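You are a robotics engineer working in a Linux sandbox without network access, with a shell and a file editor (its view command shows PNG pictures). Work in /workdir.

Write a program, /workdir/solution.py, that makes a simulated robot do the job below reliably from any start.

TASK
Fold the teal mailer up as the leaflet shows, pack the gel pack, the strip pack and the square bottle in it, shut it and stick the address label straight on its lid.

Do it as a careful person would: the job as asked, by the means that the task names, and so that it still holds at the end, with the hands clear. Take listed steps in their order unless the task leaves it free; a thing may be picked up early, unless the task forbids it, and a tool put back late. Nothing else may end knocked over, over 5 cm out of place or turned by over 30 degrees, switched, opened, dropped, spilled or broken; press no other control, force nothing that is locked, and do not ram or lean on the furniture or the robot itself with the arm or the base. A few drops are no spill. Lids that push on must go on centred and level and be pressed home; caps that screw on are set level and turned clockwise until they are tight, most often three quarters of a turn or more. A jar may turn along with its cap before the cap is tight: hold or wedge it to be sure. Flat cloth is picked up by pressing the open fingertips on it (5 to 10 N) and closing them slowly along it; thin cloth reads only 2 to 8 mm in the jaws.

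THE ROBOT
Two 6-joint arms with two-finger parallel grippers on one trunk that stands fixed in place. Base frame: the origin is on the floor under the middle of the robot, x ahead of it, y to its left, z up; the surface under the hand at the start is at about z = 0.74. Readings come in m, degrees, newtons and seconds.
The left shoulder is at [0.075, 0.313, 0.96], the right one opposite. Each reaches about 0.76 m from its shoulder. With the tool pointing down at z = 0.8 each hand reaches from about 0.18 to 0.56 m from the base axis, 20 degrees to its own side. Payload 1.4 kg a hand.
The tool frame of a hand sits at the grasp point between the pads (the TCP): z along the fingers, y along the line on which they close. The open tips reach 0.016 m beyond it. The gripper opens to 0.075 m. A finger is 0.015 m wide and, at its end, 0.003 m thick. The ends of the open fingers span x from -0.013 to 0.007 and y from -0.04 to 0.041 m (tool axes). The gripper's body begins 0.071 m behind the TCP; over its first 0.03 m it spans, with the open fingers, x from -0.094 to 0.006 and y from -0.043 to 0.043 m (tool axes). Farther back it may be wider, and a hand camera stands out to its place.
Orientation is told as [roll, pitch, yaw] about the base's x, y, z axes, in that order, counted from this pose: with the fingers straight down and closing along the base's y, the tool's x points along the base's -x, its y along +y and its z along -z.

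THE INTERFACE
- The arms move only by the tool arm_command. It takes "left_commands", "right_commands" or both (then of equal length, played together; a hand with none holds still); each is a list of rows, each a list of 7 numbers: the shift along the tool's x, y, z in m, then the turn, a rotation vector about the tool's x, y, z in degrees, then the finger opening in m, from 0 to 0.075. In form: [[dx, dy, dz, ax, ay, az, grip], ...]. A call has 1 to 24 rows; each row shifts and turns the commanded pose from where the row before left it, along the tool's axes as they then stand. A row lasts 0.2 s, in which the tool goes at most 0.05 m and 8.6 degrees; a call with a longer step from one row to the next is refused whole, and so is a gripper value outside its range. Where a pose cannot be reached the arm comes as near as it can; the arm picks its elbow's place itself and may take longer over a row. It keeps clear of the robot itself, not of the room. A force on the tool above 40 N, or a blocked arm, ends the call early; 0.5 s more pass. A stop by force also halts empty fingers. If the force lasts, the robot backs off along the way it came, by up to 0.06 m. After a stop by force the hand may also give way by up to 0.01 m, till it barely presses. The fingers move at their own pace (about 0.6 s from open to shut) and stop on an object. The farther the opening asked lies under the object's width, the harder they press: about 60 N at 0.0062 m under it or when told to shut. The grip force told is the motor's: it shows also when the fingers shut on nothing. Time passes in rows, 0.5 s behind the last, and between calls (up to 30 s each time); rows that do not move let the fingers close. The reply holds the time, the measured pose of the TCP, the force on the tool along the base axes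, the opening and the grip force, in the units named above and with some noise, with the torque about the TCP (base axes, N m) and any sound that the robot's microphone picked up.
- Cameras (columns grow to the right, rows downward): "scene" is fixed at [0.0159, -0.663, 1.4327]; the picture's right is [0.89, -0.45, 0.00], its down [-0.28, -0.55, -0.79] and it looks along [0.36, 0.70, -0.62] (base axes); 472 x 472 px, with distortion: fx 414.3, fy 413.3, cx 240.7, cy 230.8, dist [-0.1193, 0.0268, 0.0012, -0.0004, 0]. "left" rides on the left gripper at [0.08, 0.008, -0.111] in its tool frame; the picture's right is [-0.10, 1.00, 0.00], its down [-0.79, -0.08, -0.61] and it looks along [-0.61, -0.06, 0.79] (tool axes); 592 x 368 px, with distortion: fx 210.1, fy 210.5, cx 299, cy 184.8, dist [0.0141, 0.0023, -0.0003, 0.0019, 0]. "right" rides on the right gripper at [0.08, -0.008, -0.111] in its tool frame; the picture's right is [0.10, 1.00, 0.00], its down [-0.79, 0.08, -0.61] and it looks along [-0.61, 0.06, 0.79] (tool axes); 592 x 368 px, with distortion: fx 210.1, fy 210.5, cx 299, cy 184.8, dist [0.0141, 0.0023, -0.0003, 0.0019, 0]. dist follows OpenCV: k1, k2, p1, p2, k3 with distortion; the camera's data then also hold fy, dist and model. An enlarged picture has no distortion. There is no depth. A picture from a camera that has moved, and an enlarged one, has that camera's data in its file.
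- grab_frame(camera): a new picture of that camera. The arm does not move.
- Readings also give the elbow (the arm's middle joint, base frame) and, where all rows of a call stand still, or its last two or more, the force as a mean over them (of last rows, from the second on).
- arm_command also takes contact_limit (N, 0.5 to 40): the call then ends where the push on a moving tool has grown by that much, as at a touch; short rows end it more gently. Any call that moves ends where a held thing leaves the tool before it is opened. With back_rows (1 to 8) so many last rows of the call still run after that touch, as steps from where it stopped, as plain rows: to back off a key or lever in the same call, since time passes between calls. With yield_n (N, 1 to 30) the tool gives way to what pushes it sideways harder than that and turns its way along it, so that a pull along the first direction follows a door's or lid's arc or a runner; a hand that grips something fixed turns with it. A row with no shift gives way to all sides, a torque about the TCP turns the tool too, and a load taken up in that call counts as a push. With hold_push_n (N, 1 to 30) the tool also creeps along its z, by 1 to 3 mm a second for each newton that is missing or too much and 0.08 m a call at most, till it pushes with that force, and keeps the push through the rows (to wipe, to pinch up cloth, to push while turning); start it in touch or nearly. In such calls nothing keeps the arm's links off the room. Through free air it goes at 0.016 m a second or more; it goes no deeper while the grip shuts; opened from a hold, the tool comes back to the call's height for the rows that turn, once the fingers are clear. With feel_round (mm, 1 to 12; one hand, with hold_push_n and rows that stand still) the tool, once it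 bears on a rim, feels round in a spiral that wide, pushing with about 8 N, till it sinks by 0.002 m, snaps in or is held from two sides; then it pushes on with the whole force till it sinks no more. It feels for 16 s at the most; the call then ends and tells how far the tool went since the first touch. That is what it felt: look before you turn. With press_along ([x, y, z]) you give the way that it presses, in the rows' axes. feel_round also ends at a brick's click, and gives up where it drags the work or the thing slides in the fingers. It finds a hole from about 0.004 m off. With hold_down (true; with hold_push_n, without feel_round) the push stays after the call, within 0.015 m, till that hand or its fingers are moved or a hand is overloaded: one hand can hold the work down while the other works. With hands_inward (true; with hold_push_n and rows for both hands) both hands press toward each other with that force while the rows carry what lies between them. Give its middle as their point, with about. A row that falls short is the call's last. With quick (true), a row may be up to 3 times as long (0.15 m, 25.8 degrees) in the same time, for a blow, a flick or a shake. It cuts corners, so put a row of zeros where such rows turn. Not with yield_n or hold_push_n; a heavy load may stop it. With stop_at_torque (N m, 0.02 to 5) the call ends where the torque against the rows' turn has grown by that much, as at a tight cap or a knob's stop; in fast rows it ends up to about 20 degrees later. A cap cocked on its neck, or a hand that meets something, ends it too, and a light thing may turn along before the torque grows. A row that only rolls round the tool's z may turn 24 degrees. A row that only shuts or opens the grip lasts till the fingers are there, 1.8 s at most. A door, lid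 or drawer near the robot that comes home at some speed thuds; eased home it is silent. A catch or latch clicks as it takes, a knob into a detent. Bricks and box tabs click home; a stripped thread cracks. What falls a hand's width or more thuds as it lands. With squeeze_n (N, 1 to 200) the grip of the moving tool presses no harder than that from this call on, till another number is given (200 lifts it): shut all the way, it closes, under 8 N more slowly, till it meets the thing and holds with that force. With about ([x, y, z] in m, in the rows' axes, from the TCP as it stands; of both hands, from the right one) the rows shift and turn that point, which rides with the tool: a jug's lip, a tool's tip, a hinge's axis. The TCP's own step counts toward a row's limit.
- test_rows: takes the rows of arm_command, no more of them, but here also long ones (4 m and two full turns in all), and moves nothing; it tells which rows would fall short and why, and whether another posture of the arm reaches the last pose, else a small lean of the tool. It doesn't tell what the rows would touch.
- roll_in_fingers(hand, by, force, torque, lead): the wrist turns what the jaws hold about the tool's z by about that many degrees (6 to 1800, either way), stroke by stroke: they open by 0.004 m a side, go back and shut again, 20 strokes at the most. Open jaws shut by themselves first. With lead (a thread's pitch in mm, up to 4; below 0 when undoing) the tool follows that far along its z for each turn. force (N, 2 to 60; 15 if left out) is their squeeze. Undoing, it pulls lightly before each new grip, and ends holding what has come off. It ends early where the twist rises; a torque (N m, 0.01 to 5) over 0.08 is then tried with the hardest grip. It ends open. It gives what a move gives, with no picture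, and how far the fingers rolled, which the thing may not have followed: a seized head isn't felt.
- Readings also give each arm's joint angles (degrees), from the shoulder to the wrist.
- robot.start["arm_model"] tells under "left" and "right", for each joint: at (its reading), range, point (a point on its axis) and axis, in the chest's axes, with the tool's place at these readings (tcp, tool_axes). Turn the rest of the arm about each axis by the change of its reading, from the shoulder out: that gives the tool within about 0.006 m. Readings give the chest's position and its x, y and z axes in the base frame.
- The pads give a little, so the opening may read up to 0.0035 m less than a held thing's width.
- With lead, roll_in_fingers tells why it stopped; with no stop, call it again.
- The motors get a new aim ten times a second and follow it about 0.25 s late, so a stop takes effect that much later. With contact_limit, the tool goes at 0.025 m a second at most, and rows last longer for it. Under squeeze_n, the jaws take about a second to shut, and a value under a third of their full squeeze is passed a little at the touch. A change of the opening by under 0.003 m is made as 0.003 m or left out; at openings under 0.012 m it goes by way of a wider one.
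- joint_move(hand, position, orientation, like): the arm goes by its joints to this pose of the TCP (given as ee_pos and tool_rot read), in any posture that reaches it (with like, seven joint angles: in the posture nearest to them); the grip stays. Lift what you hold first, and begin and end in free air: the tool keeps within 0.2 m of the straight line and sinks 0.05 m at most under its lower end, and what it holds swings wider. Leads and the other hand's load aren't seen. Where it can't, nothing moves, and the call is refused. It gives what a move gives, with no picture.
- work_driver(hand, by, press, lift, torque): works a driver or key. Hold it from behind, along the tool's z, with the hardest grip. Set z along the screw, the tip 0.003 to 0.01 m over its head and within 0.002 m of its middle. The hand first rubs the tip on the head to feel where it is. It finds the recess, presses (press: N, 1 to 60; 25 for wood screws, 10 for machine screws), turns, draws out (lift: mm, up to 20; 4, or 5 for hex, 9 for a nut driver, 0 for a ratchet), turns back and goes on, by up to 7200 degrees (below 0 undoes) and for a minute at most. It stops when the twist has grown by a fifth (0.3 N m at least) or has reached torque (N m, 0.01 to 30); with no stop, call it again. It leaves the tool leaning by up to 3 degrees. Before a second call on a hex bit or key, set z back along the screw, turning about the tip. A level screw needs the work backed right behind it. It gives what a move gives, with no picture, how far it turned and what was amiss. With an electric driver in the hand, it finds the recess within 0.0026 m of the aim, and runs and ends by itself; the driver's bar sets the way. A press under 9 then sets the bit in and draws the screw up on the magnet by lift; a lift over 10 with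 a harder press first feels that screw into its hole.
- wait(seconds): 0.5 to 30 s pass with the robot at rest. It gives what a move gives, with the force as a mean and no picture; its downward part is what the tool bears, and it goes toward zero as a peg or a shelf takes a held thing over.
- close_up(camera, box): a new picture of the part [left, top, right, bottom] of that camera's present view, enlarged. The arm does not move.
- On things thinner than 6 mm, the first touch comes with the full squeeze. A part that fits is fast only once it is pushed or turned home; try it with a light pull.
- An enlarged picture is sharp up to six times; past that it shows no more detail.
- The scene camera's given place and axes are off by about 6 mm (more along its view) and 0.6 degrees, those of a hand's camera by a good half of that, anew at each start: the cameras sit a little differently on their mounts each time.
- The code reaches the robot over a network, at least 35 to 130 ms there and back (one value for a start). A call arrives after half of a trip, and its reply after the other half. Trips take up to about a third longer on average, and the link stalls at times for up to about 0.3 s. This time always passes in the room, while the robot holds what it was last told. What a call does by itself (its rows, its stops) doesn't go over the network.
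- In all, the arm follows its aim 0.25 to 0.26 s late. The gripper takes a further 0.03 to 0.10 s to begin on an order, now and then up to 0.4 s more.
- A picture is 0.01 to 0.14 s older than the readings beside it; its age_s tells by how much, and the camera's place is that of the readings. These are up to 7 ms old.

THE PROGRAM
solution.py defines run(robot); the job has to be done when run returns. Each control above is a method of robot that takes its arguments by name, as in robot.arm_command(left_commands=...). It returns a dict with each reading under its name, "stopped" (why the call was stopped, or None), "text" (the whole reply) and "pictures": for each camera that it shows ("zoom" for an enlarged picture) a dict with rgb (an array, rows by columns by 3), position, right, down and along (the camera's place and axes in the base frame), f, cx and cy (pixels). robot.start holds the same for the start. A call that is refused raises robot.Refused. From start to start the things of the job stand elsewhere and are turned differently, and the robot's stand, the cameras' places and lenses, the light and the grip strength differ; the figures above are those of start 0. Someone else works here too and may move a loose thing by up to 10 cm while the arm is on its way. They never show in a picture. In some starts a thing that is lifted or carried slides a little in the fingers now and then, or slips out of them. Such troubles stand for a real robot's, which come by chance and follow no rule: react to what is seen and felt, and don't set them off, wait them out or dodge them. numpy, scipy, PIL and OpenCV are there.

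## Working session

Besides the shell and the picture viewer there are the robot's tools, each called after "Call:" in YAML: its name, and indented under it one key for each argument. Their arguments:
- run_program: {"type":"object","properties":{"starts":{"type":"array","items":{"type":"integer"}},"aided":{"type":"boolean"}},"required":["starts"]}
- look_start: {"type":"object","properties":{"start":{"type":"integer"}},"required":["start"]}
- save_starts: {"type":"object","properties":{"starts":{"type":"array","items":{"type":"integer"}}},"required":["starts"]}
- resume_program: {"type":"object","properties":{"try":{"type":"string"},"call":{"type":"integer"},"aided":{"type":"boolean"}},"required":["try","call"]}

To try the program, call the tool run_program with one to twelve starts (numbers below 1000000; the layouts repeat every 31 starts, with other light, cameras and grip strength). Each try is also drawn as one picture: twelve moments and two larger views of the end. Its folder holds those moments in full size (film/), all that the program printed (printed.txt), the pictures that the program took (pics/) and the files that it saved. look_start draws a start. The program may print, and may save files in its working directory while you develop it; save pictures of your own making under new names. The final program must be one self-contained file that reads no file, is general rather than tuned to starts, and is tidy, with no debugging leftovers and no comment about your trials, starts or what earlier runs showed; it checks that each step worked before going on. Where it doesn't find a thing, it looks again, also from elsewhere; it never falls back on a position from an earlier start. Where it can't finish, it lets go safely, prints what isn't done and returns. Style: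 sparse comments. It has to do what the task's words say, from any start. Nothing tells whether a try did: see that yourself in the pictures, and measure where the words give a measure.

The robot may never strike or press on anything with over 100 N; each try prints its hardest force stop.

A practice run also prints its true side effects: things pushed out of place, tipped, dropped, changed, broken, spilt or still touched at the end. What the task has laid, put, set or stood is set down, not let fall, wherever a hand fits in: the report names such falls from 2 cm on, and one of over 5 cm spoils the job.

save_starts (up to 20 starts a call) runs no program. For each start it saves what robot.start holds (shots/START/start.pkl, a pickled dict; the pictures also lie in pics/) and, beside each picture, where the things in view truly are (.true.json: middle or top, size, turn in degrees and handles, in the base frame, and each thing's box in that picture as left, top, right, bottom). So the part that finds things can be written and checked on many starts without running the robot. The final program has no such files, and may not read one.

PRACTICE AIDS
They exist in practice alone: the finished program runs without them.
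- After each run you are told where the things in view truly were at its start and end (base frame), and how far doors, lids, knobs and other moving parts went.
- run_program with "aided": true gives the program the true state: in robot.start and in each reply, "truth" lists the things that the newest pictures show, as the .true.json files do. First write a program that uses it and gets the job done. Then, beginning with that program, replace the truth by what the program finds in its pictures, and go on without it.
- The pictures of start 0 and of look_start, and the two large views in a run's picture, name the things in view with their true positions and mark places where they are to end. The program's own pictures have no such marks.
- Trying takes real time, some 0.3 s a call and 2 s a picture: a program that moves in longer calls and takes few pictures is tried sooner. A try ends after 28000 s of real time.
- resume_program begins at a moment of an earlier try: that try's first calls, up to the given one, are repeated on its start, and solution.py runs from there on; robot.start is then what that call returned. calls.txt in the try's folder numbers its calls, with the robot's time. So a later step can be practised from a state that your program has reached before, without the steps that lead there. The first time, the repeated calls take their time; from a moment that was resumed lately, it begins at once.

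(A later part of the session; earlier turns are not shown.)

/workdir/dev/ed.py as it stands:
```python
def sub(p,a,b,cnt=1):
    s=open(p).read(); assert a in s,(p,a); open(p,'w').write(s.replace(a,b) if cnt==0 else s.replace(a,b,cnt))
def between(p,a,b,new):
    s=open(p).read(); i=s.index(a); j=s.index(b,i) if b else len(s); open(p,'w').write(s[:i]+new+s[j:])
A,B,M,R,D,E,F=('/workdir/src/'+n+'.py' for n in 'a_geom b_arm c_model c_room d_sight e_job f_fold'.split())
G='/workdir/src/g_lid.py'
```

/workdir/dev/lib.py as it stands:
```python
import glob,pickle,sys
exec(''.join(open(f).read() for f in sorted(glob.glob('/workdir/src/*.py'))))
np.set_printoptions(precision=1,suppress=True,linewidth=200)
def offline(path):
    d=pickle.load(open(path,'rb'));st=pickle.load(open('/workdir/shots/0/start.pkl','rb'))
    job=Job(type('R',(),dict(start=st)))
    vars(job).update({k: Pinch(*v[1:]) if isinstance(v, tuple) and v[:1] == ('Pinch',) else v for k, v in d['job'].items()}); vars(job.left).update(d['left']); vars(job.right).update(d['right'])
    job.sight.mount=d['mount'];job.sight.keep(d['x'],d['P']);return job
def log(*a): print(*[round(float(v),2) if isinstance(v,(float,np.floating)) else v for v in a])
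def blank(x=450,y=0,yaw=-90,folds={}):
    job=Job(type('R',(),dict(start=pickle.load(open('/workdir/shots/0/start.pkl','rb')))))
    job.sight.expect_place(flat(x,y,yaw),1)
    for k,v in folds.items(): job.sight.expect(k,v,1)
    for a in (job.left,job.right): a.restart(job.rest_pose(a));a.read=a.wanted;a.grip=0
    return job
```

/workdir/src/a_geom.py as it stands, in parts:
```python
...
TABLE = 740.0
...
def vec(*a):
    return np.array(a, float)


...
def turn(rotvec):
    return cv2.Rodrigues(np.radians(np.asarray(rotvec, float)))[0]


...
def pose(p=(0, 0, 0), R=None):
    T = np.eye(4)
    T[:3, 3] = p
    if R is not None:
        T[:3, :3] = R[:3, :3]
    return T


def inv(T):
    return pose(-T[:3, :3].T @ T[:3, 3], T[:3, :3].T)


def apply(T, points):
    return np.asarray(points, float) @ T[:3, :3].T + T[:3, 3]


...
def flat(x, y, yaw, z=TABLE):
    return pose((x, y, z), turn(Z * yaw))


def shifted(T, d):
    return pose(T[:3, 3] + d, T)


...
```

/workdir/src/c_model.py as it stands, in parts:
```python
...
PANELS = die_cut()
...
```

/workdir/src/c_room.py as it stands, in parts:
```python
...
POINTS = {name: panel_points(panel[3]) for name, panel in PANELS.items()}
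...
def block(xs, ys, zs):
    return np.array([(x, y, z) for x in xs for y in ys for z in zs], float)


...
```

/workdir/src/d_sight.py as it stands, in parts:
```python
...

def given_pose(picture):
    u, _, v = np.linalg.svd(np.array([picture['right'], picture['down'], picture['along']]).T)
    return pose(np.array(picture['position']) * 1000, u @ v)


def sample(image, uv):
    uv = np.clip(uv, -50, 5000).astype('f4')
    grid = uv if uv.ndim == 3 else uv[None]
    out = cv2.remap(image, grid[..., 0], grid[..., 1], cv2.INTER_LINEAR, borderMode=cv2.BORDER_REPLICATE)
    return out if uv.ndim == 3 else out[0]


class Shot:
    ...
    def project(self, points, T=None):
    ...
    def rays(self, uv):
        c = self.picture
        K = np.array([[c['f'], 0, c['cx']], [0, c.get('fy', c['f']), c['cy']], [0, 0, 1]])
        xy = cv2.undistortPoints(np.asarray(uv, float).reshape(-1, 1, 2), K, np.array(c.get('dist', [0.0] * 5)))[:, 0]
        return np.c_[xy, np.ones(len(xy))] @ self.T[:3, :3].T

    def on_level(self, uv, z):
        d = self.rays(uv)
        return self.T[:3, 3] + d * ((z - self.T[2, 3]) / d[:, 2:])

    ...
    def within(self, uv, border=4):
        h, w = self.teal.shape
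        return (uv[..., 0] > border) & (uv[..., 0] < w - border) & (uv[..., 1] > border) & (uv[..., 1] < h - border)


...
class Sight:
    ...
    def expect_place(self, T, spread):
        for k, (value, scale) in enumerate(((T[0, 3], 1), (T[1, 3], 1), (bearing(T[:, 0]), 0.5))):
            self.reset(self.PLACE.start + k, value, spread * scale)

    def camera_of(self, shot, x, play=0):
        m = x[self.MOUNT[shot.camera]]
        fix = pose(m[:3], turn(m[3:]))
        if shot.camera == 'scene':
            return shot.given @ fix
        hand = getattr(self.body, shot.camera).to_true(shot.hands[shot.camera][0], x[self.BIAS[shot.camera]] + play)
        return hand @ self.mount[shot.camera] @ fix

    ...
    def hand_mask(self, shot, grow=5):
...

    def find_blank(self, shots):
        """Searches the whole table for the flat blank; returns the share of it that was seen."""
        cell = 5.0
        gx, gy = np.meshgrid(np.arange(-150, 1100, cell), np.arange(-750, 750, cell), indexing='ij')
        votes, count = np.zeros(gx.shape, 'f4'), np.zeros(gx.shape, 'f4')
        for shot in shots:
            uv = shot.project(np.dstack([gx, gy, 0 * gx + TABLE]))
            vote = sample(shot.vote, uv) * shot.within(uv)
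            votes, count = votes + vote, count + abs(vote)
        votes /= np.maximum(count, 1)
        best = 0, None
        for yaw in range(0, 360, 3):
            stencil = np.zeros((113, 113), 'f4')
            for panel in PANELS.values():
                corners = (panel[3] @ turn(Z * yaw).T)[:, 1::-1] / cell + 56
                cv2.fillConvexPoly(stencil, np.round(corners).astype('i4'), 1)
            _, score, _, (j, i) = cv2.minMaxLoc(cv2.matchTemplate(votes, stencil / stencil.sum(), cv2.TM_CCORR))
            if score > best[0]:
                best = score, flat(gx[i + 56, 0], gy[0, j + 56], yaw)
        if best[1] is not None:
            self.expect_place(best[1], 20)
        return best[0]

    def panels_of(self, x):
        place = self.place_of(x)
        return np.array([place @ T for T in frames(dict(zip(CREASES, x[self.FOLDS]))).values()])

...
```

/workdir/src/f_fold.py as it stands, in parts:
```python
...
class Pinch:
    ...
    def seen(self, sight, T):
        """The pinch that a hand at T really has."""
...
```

View /workdir/pics/m.png

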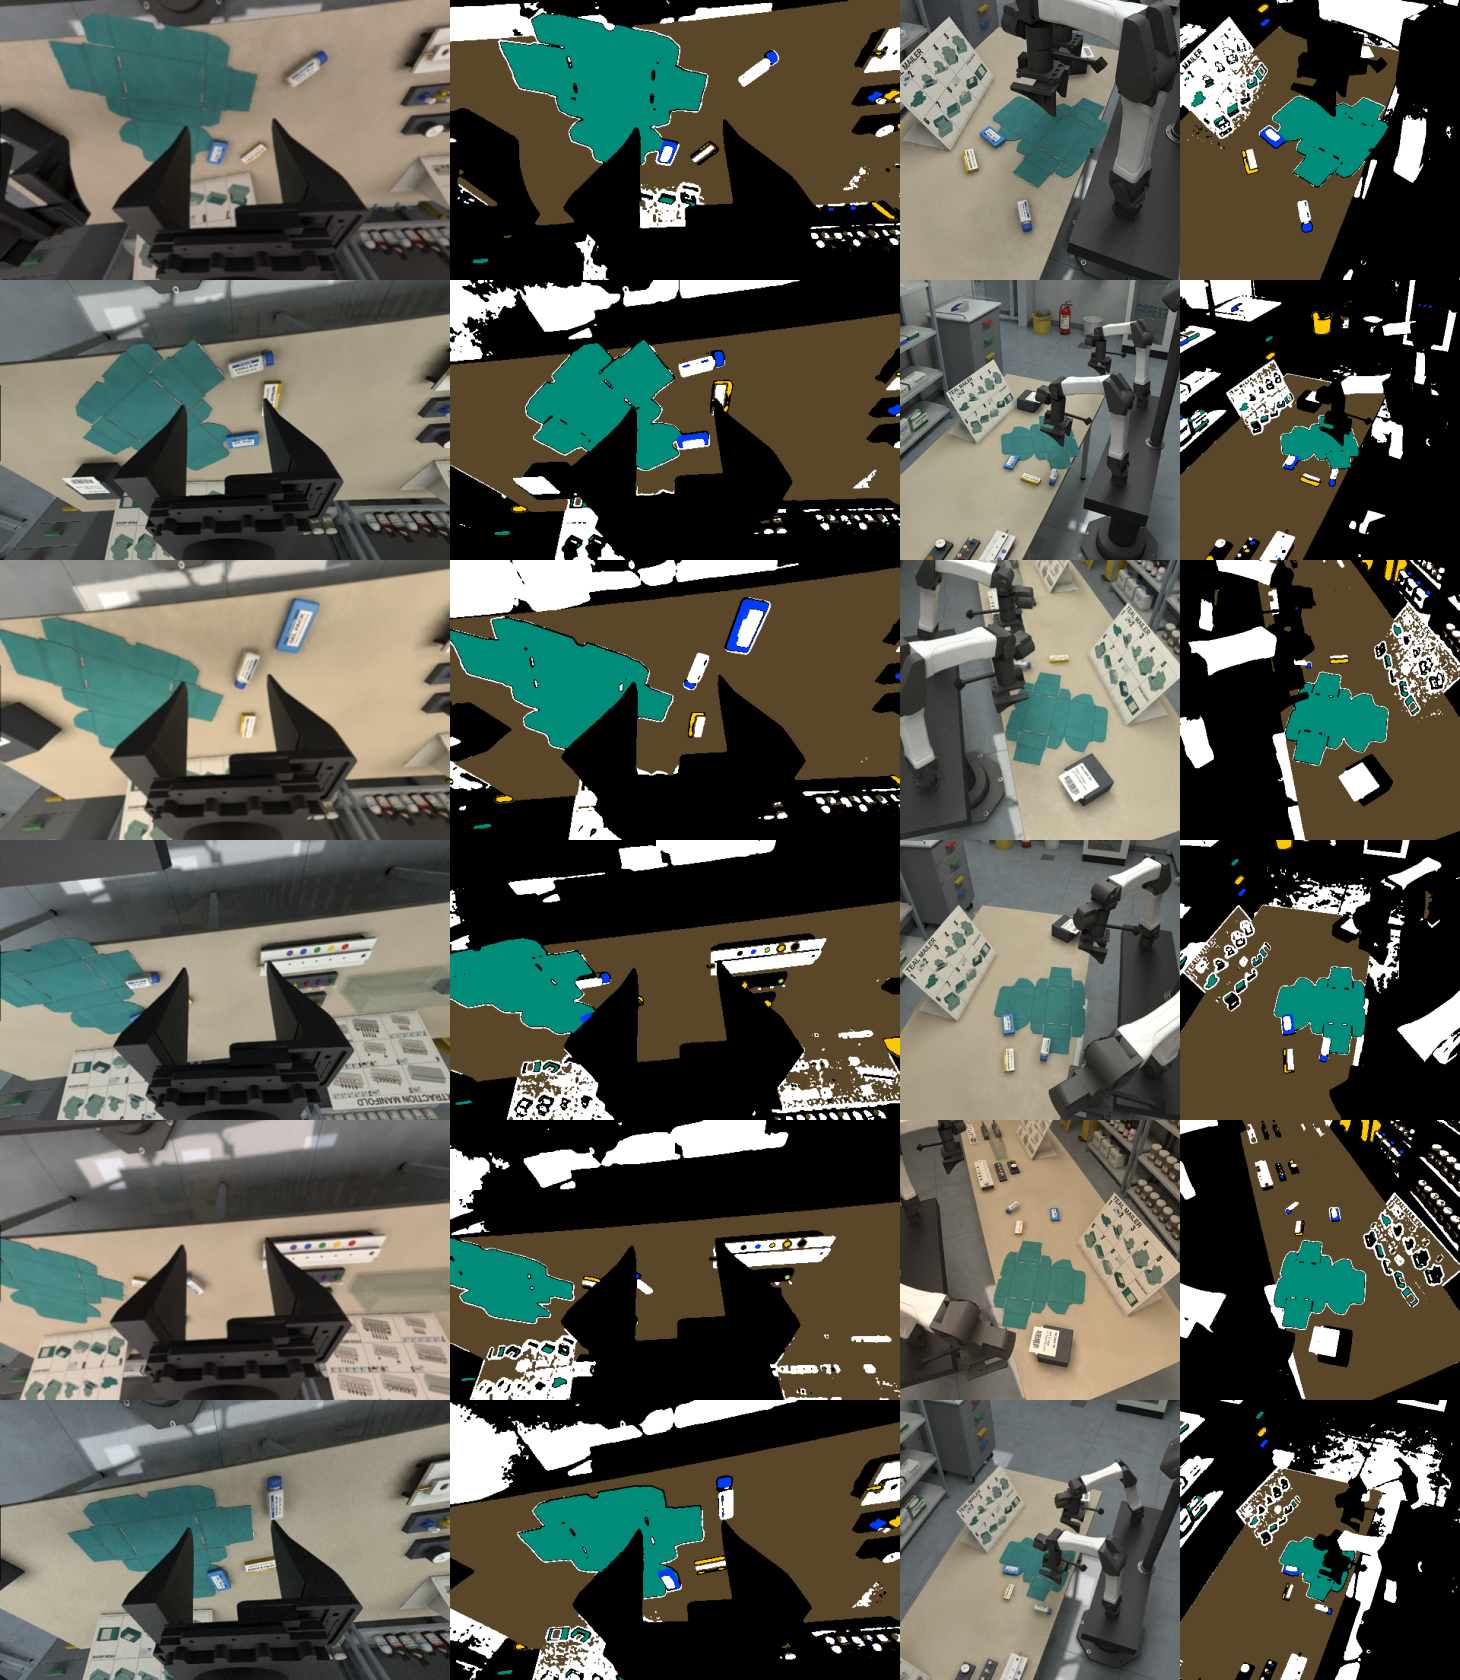

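```bash
cd /workdir && cat > /tmp/p.py <<'E'
exec(open('/workdir/dev/ed.py').read())
between(D,"    def find_blank(self, shots):","    def panels_of(",'''    def find_blank(self, shots):
        """Searches the whole table for the flat blank; returns the share of it that was seen."""
        votes = [sample(shot.vote, uv) * shot.within(uv) for shot in shots for uv in [shot.project(GRID)]]
        votes = sum(votes) / np.maximum(sum(map(abs, votes)), 1)
        outlines = [panel[3] for panel in PANELS.values()]
        score, place = best_place(lambda yaw: mean_under(votes, stencil(outlines, yaw)), 3)
        self.expect_place(place, 20)
        return score

''')
sub(D,"def given_pose(",'''CELL = 4.0
GRID = np.dstack(np.meshgrid(np.arange(-150, 1100, CELL), np.arange(-750, 750, CELL), TABLE, indexing='ij'))


def stencil(outlines, yaw, grow=0):
    size = int(np.linalg.norm(np.vstack(outlines)[:, :2], axis=1).max() / CELL) + grow + 2
    out = np.zeros((2 * size + 1, 2 * size + 1), 'f4')
    for outline in outlines:
        corners = (outline @ turn(Z * yaw).T)[:, 1::-1] / CELL + size
        cv2.fillConvexPoly(out, cv2.convexHull(np.round(corners).astype('i4')), 1)
    return out


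def mean_under(layer, mask):
    return cv2.filter2D(layer.astype('f4'), -1, mask / mask.sum(), borderType=cv2.BORDER_CONSTANT)


def best_place(scores, step):
    """The best score and its place, where scores(yaw) rates each cell of the grid."""
    score, (j, i), yaw = max((*cv2.minMaxLoc(scores(yaw))[1::2], yaw) for yaw in range(0, 360, step))
    return score, flat(*GRID[i, j, :2], yaw)


def given_pose(''')
sub(D,"    out = np.zeros((2 * size + 1","    out = np.zeros((2 * size + 1")
sub(D,"def stencil(outlines, yaw, grow=0):","def stencil(outlines, yaw):")
sub(D,"/ CELL) + grow + 2","/ CELL) + 2")
E
python3 /tmp/p.py
cat > src/d_things.py <<'E'
# ---------------------------------------------------------------- seeing the other things

GEL, STRIPS, BOTTLE, LABEL = 'gel pack', 'strip pack', 'square bottle', 'address label'
SIZES = {GEL: vec(90, 48, 17), STRIPS: vec(85, 36, 17), BOTTLE: vec(85, 30, 30), LABEL: vec(92, 92, 0)}
FEEDER_TOP = 75.0
# What fills a thing's outline, and a colour that covers at least this share of a part of it.
LOOKS = {GEL: ('thing', 'blue', block((-45, 45), (-24, 24), (0,)), 0.35),
         STRIPS: ('thing', 'yellow', block((-42, 42), (-18, 18), (0,)), 0.15),
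         BOTTLE: ('thing', 'blue', block((26, 42), (-10, 10), (0,)), 0.5),
         LABEL: ('white', 'dark', block((-50, 50), (54, 90), (0,)), 0.8)}


def corners_of(name, margin=0):
    x, y, z = SIZES[name]
    return block((-x / 2 - margin, x / 2 + margin), (-y / 2 - margin, y / 2 + margin), (0, z))


def morph(mask, operation, size):
    return cv2.morphologyEx(mask.astype('u1'), operation, cv2.getStructuringElement(cv2.MORPH_ELLIPSE, (size, size))) > 0


def climb(score, count):
    """Offsets that raise the score as far as ever smaller steps can."""
    x = np.zeros(count)
    best = score(x)
    for step in (4, 2, 1, 0.4):
        for _ in range(12):
            value, tried = max(((score(x + d), x + d) for d in np.vstack([np.eye(count), -np.eye(count)]) * step),
                               key=lambda pair: pair[0])
            if value <= best:
                break
            best, x = value, tried
    return x


class Finder:
    """Finds things by their colours, which are judged against the table's."""

    def __init__(self, sight):
        self.sight, self.tints = sight, {}

    def sort_pixels(self, shot):
        shot.T = self.sight.camera_of(shot, self.sight.x)
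        shot.masked = self.sight.hand_mask(shot, 9)
        rgb = cv2.blur(shot.rgb, (3, 3)) + 6
        uv = np.mgrid[4:rgb.shape[1]:8, 4:rgb.shape[0]:8].reshape(2, -1).T
        (x, y, _), (r, g, b) = shot.on_level(uv, TABLE).T, rgb[uv[:, 1], uv[:, 0]].T
        bare = (shot.rays(uv)[:, 2] < 0) & (abs(x - 500) < 150) & (abs(y) < 550) & (r > 1.1 * b) & (b > 0.55 * r) & (g > 80)
        if bare.sum() > 150 or shot.camera not in self.tints and bare.any():
            self.tints[shot.camera] = np.median(np.c_[r, g, b][bare], 0)
        r, g, b = cv2.split(np.log(rgb / self.tints.get(shot.camera, (190, 175, 150))).astype('f4'))
        table = (abs(b - r) < 0.11) & (abs(b - g) < 0.11) & (g > -0.8)
        teal = (g - r > 0.45) & (b - g < 0.38)
        shot.kinds = {'table': morph(table, cv2.MORPH_OPEN, 5), 'thing': morph(~(table | teal), cv2.MORPH_OPEN, 5),
                      'blue': (b - g > 0.38) & (b - r > 0.55), 'yellow': g - b > 0.3, 'dark': (g < -0.7) & ~teal,
                      'white': morph(morph((b - r > 0.11) & (g - r < 0.3) & (g > -0.3), cv2.MORPH_OPEN, 3),
                                     cv2.MORPH_CLOSE, 9)}

    def from_above(self, shots, height, *kinds):
        """For each kind of pixel, how much of it the pictures show at the cells of a level."""
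        sums, total = np.zeros((len(kinds), *GRID.shape[:2]), 'f4'), 1e-12
        for shot in shots:
            uv, ray = shot.project(GRID + Z * height), shot.T[:3, 3] - GRID - Z * height
            weight = shot.within(uv) * (1 - sample(shot.masked, uv)) * ray[..., 2] ** 2 / (ray ** 2).sum(2) ** 2
            sums += [weight * sample(shot.kinds[kind].astype('f4'), uv) for kind in kinds]
            total = total + weight
        return sums / total

    def search(self, name, shots, allowed, known):
        """How well the thing shows at its best place among the allowed cells, and that place."""
        filling, colour, part, share = LOOKS[name]
        low = FEEDER_TOP if name == LABEL else 0
        filled, coloured = self.from_above(shots, low + 0.7 * SIZES[name][2], filling, colour)
        for other, place in known.items():
            if other != name:
                near = (abs(apply(inv(place), GRID)[..., :2]) < SIZES[other][:2] / 2 + 2).all(2)
                filled[near] = coloured[near] = 0

        def scores(yaw):
            inner, outer = ([corners_of(name, margin)] for margin in (6, 14))
            rim = stencil(outer, yaw)
            hole = stencil(inner, yaw)
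            rim -= np.pad(hole, (len(rim) - len(hole)) // 2)
            return (allowed * mean_under(filled, stencil([corners_of(name, -3)], yaw)) * (1 - mean_under(filled, rim))
                    * np.minimum(1, mean_under(coloured, stencil([part], yaw)) / share))

        score, place = best_place(scores, 10)
        return score, shifted(place, Z * low)

    def refine(self, name, shots, place, free=(0, 1, 5), points=None):
        """Moves the thing's outline onto its pixels, by these of its shifts and turns."""
        points = corners_of(name) if points is None else points
        values = [(2 * shot.kinds[LOOKS[name][0]] - 1) * (1 - shot.masked) for shot in shots]

        def moved(offsets):
            x = np.zeros(6)
            x[list(free)] = offsets
            return place @ pose(x[:3], turn(x[3:]))

        def score(offsets):
            total = 0
            for shot, value in zip(shots, values):
                mask = np.zeros(value.shape, 'u1')
                uv = np.clip(shot.project(apply(moved(offsets), points)), -2000, 2000)
                cv2.fillConvexPoly(mask, cv2.convexHull((uv * 16).astype('i4')), 1, shift=4)
                total += cv2.mean(value, mask)[0] * cv2.countNonZero(mask)
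            return total

        return moved(climb(score, len(free)))

    def free_table(self, shots):
        """The x of the table's near edge, and points along the far side of its free part."""
        bare = np.any([self.from_above([shot], 0, 'table')[0] > 0.9 for shot in shots], 0)
        local = apply(inv(self.sight.place), GRID)
        blank = (abs(local[..., 0]) < 100) & (abs(local[..., 1] - 80) < 185)
        bare = morph(bare, cv2.MORPH_OPEN, 5)
        card = np.any([self.from_above([shot], 0, 'thing')[0] < 0.1 for shot in shots], 0)
        edge = np.median(GRID[(bare & (GRID[..., 0] > 160)).argmax(0), 0, 0][abs(abs(GRID[0, :, 1]) - 400) < 130])
        covered = sum(stencil_at(self.sight.place, panel[3]) for panel in PANELS.values()) > 0
        free = morph(bare | covered, cv2.MORPH_CLOSE, 21)
        _, parts = cv2.connectedComponents(free.astype('u1'))
        free = parts == np.bincount(parts[covered]).argmax()
        border = morph(free, cv2.MORPH_DILATE, 3) & ~free & (GRID[..., 0] > edge + 30)
        return edge, GRID[border][::3]
E
python3 - <<'E'
exec(open('/workdir/dev/ed.py').read())
p='/workdir/src/d_things.py'
between(p,"    def free_table(",None,'''    def free_table(self, shots):
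        """The x of the table's near edge, and points along the other borders of its free part."""
        bare = morph(np.any([self.from_above([shot], 0, 'table')[0] > 0.9 for shot in shots], 0), cv2.MORPH_OPEN, 5)
        starts = GRID[(bare & (GRID[..., 0] > 160)).argmax(0), 0, 0]
        edge = np.median(starts[abs(abs(GRID[0, :, 1]) - 400) < 130])
        card = apply(self.sight.place, np.vstack(list(POINTS.values())))
        covered = np.zeros(bare.shape, bool)
        covered[tuple(((card - GRID[0, 0])[:, :2] / CELL).astype(int).T)] = True
        _, parts = cv2.connectedComponents(morph(bare | covered, cv2.MORPH_CLOSE, 21).astype('u1'))
        free = parts == np.bincount(parts[covered]).argmax()
        return edge, GRID[morph(free, cv2.MORPH_DILATE, 3) & ~free & (GRID[..., 0] > edge + 30)][::3]


''')
E
python3 - <<'E'
exec(open('/workdir/dev/lib.py').read())
print(GRID.shape, GRID[0,0], GRID[1,2])
E
```

```text
(313, 375, 3) [-150. -750.  740.] [-146. -742.  740.]
```

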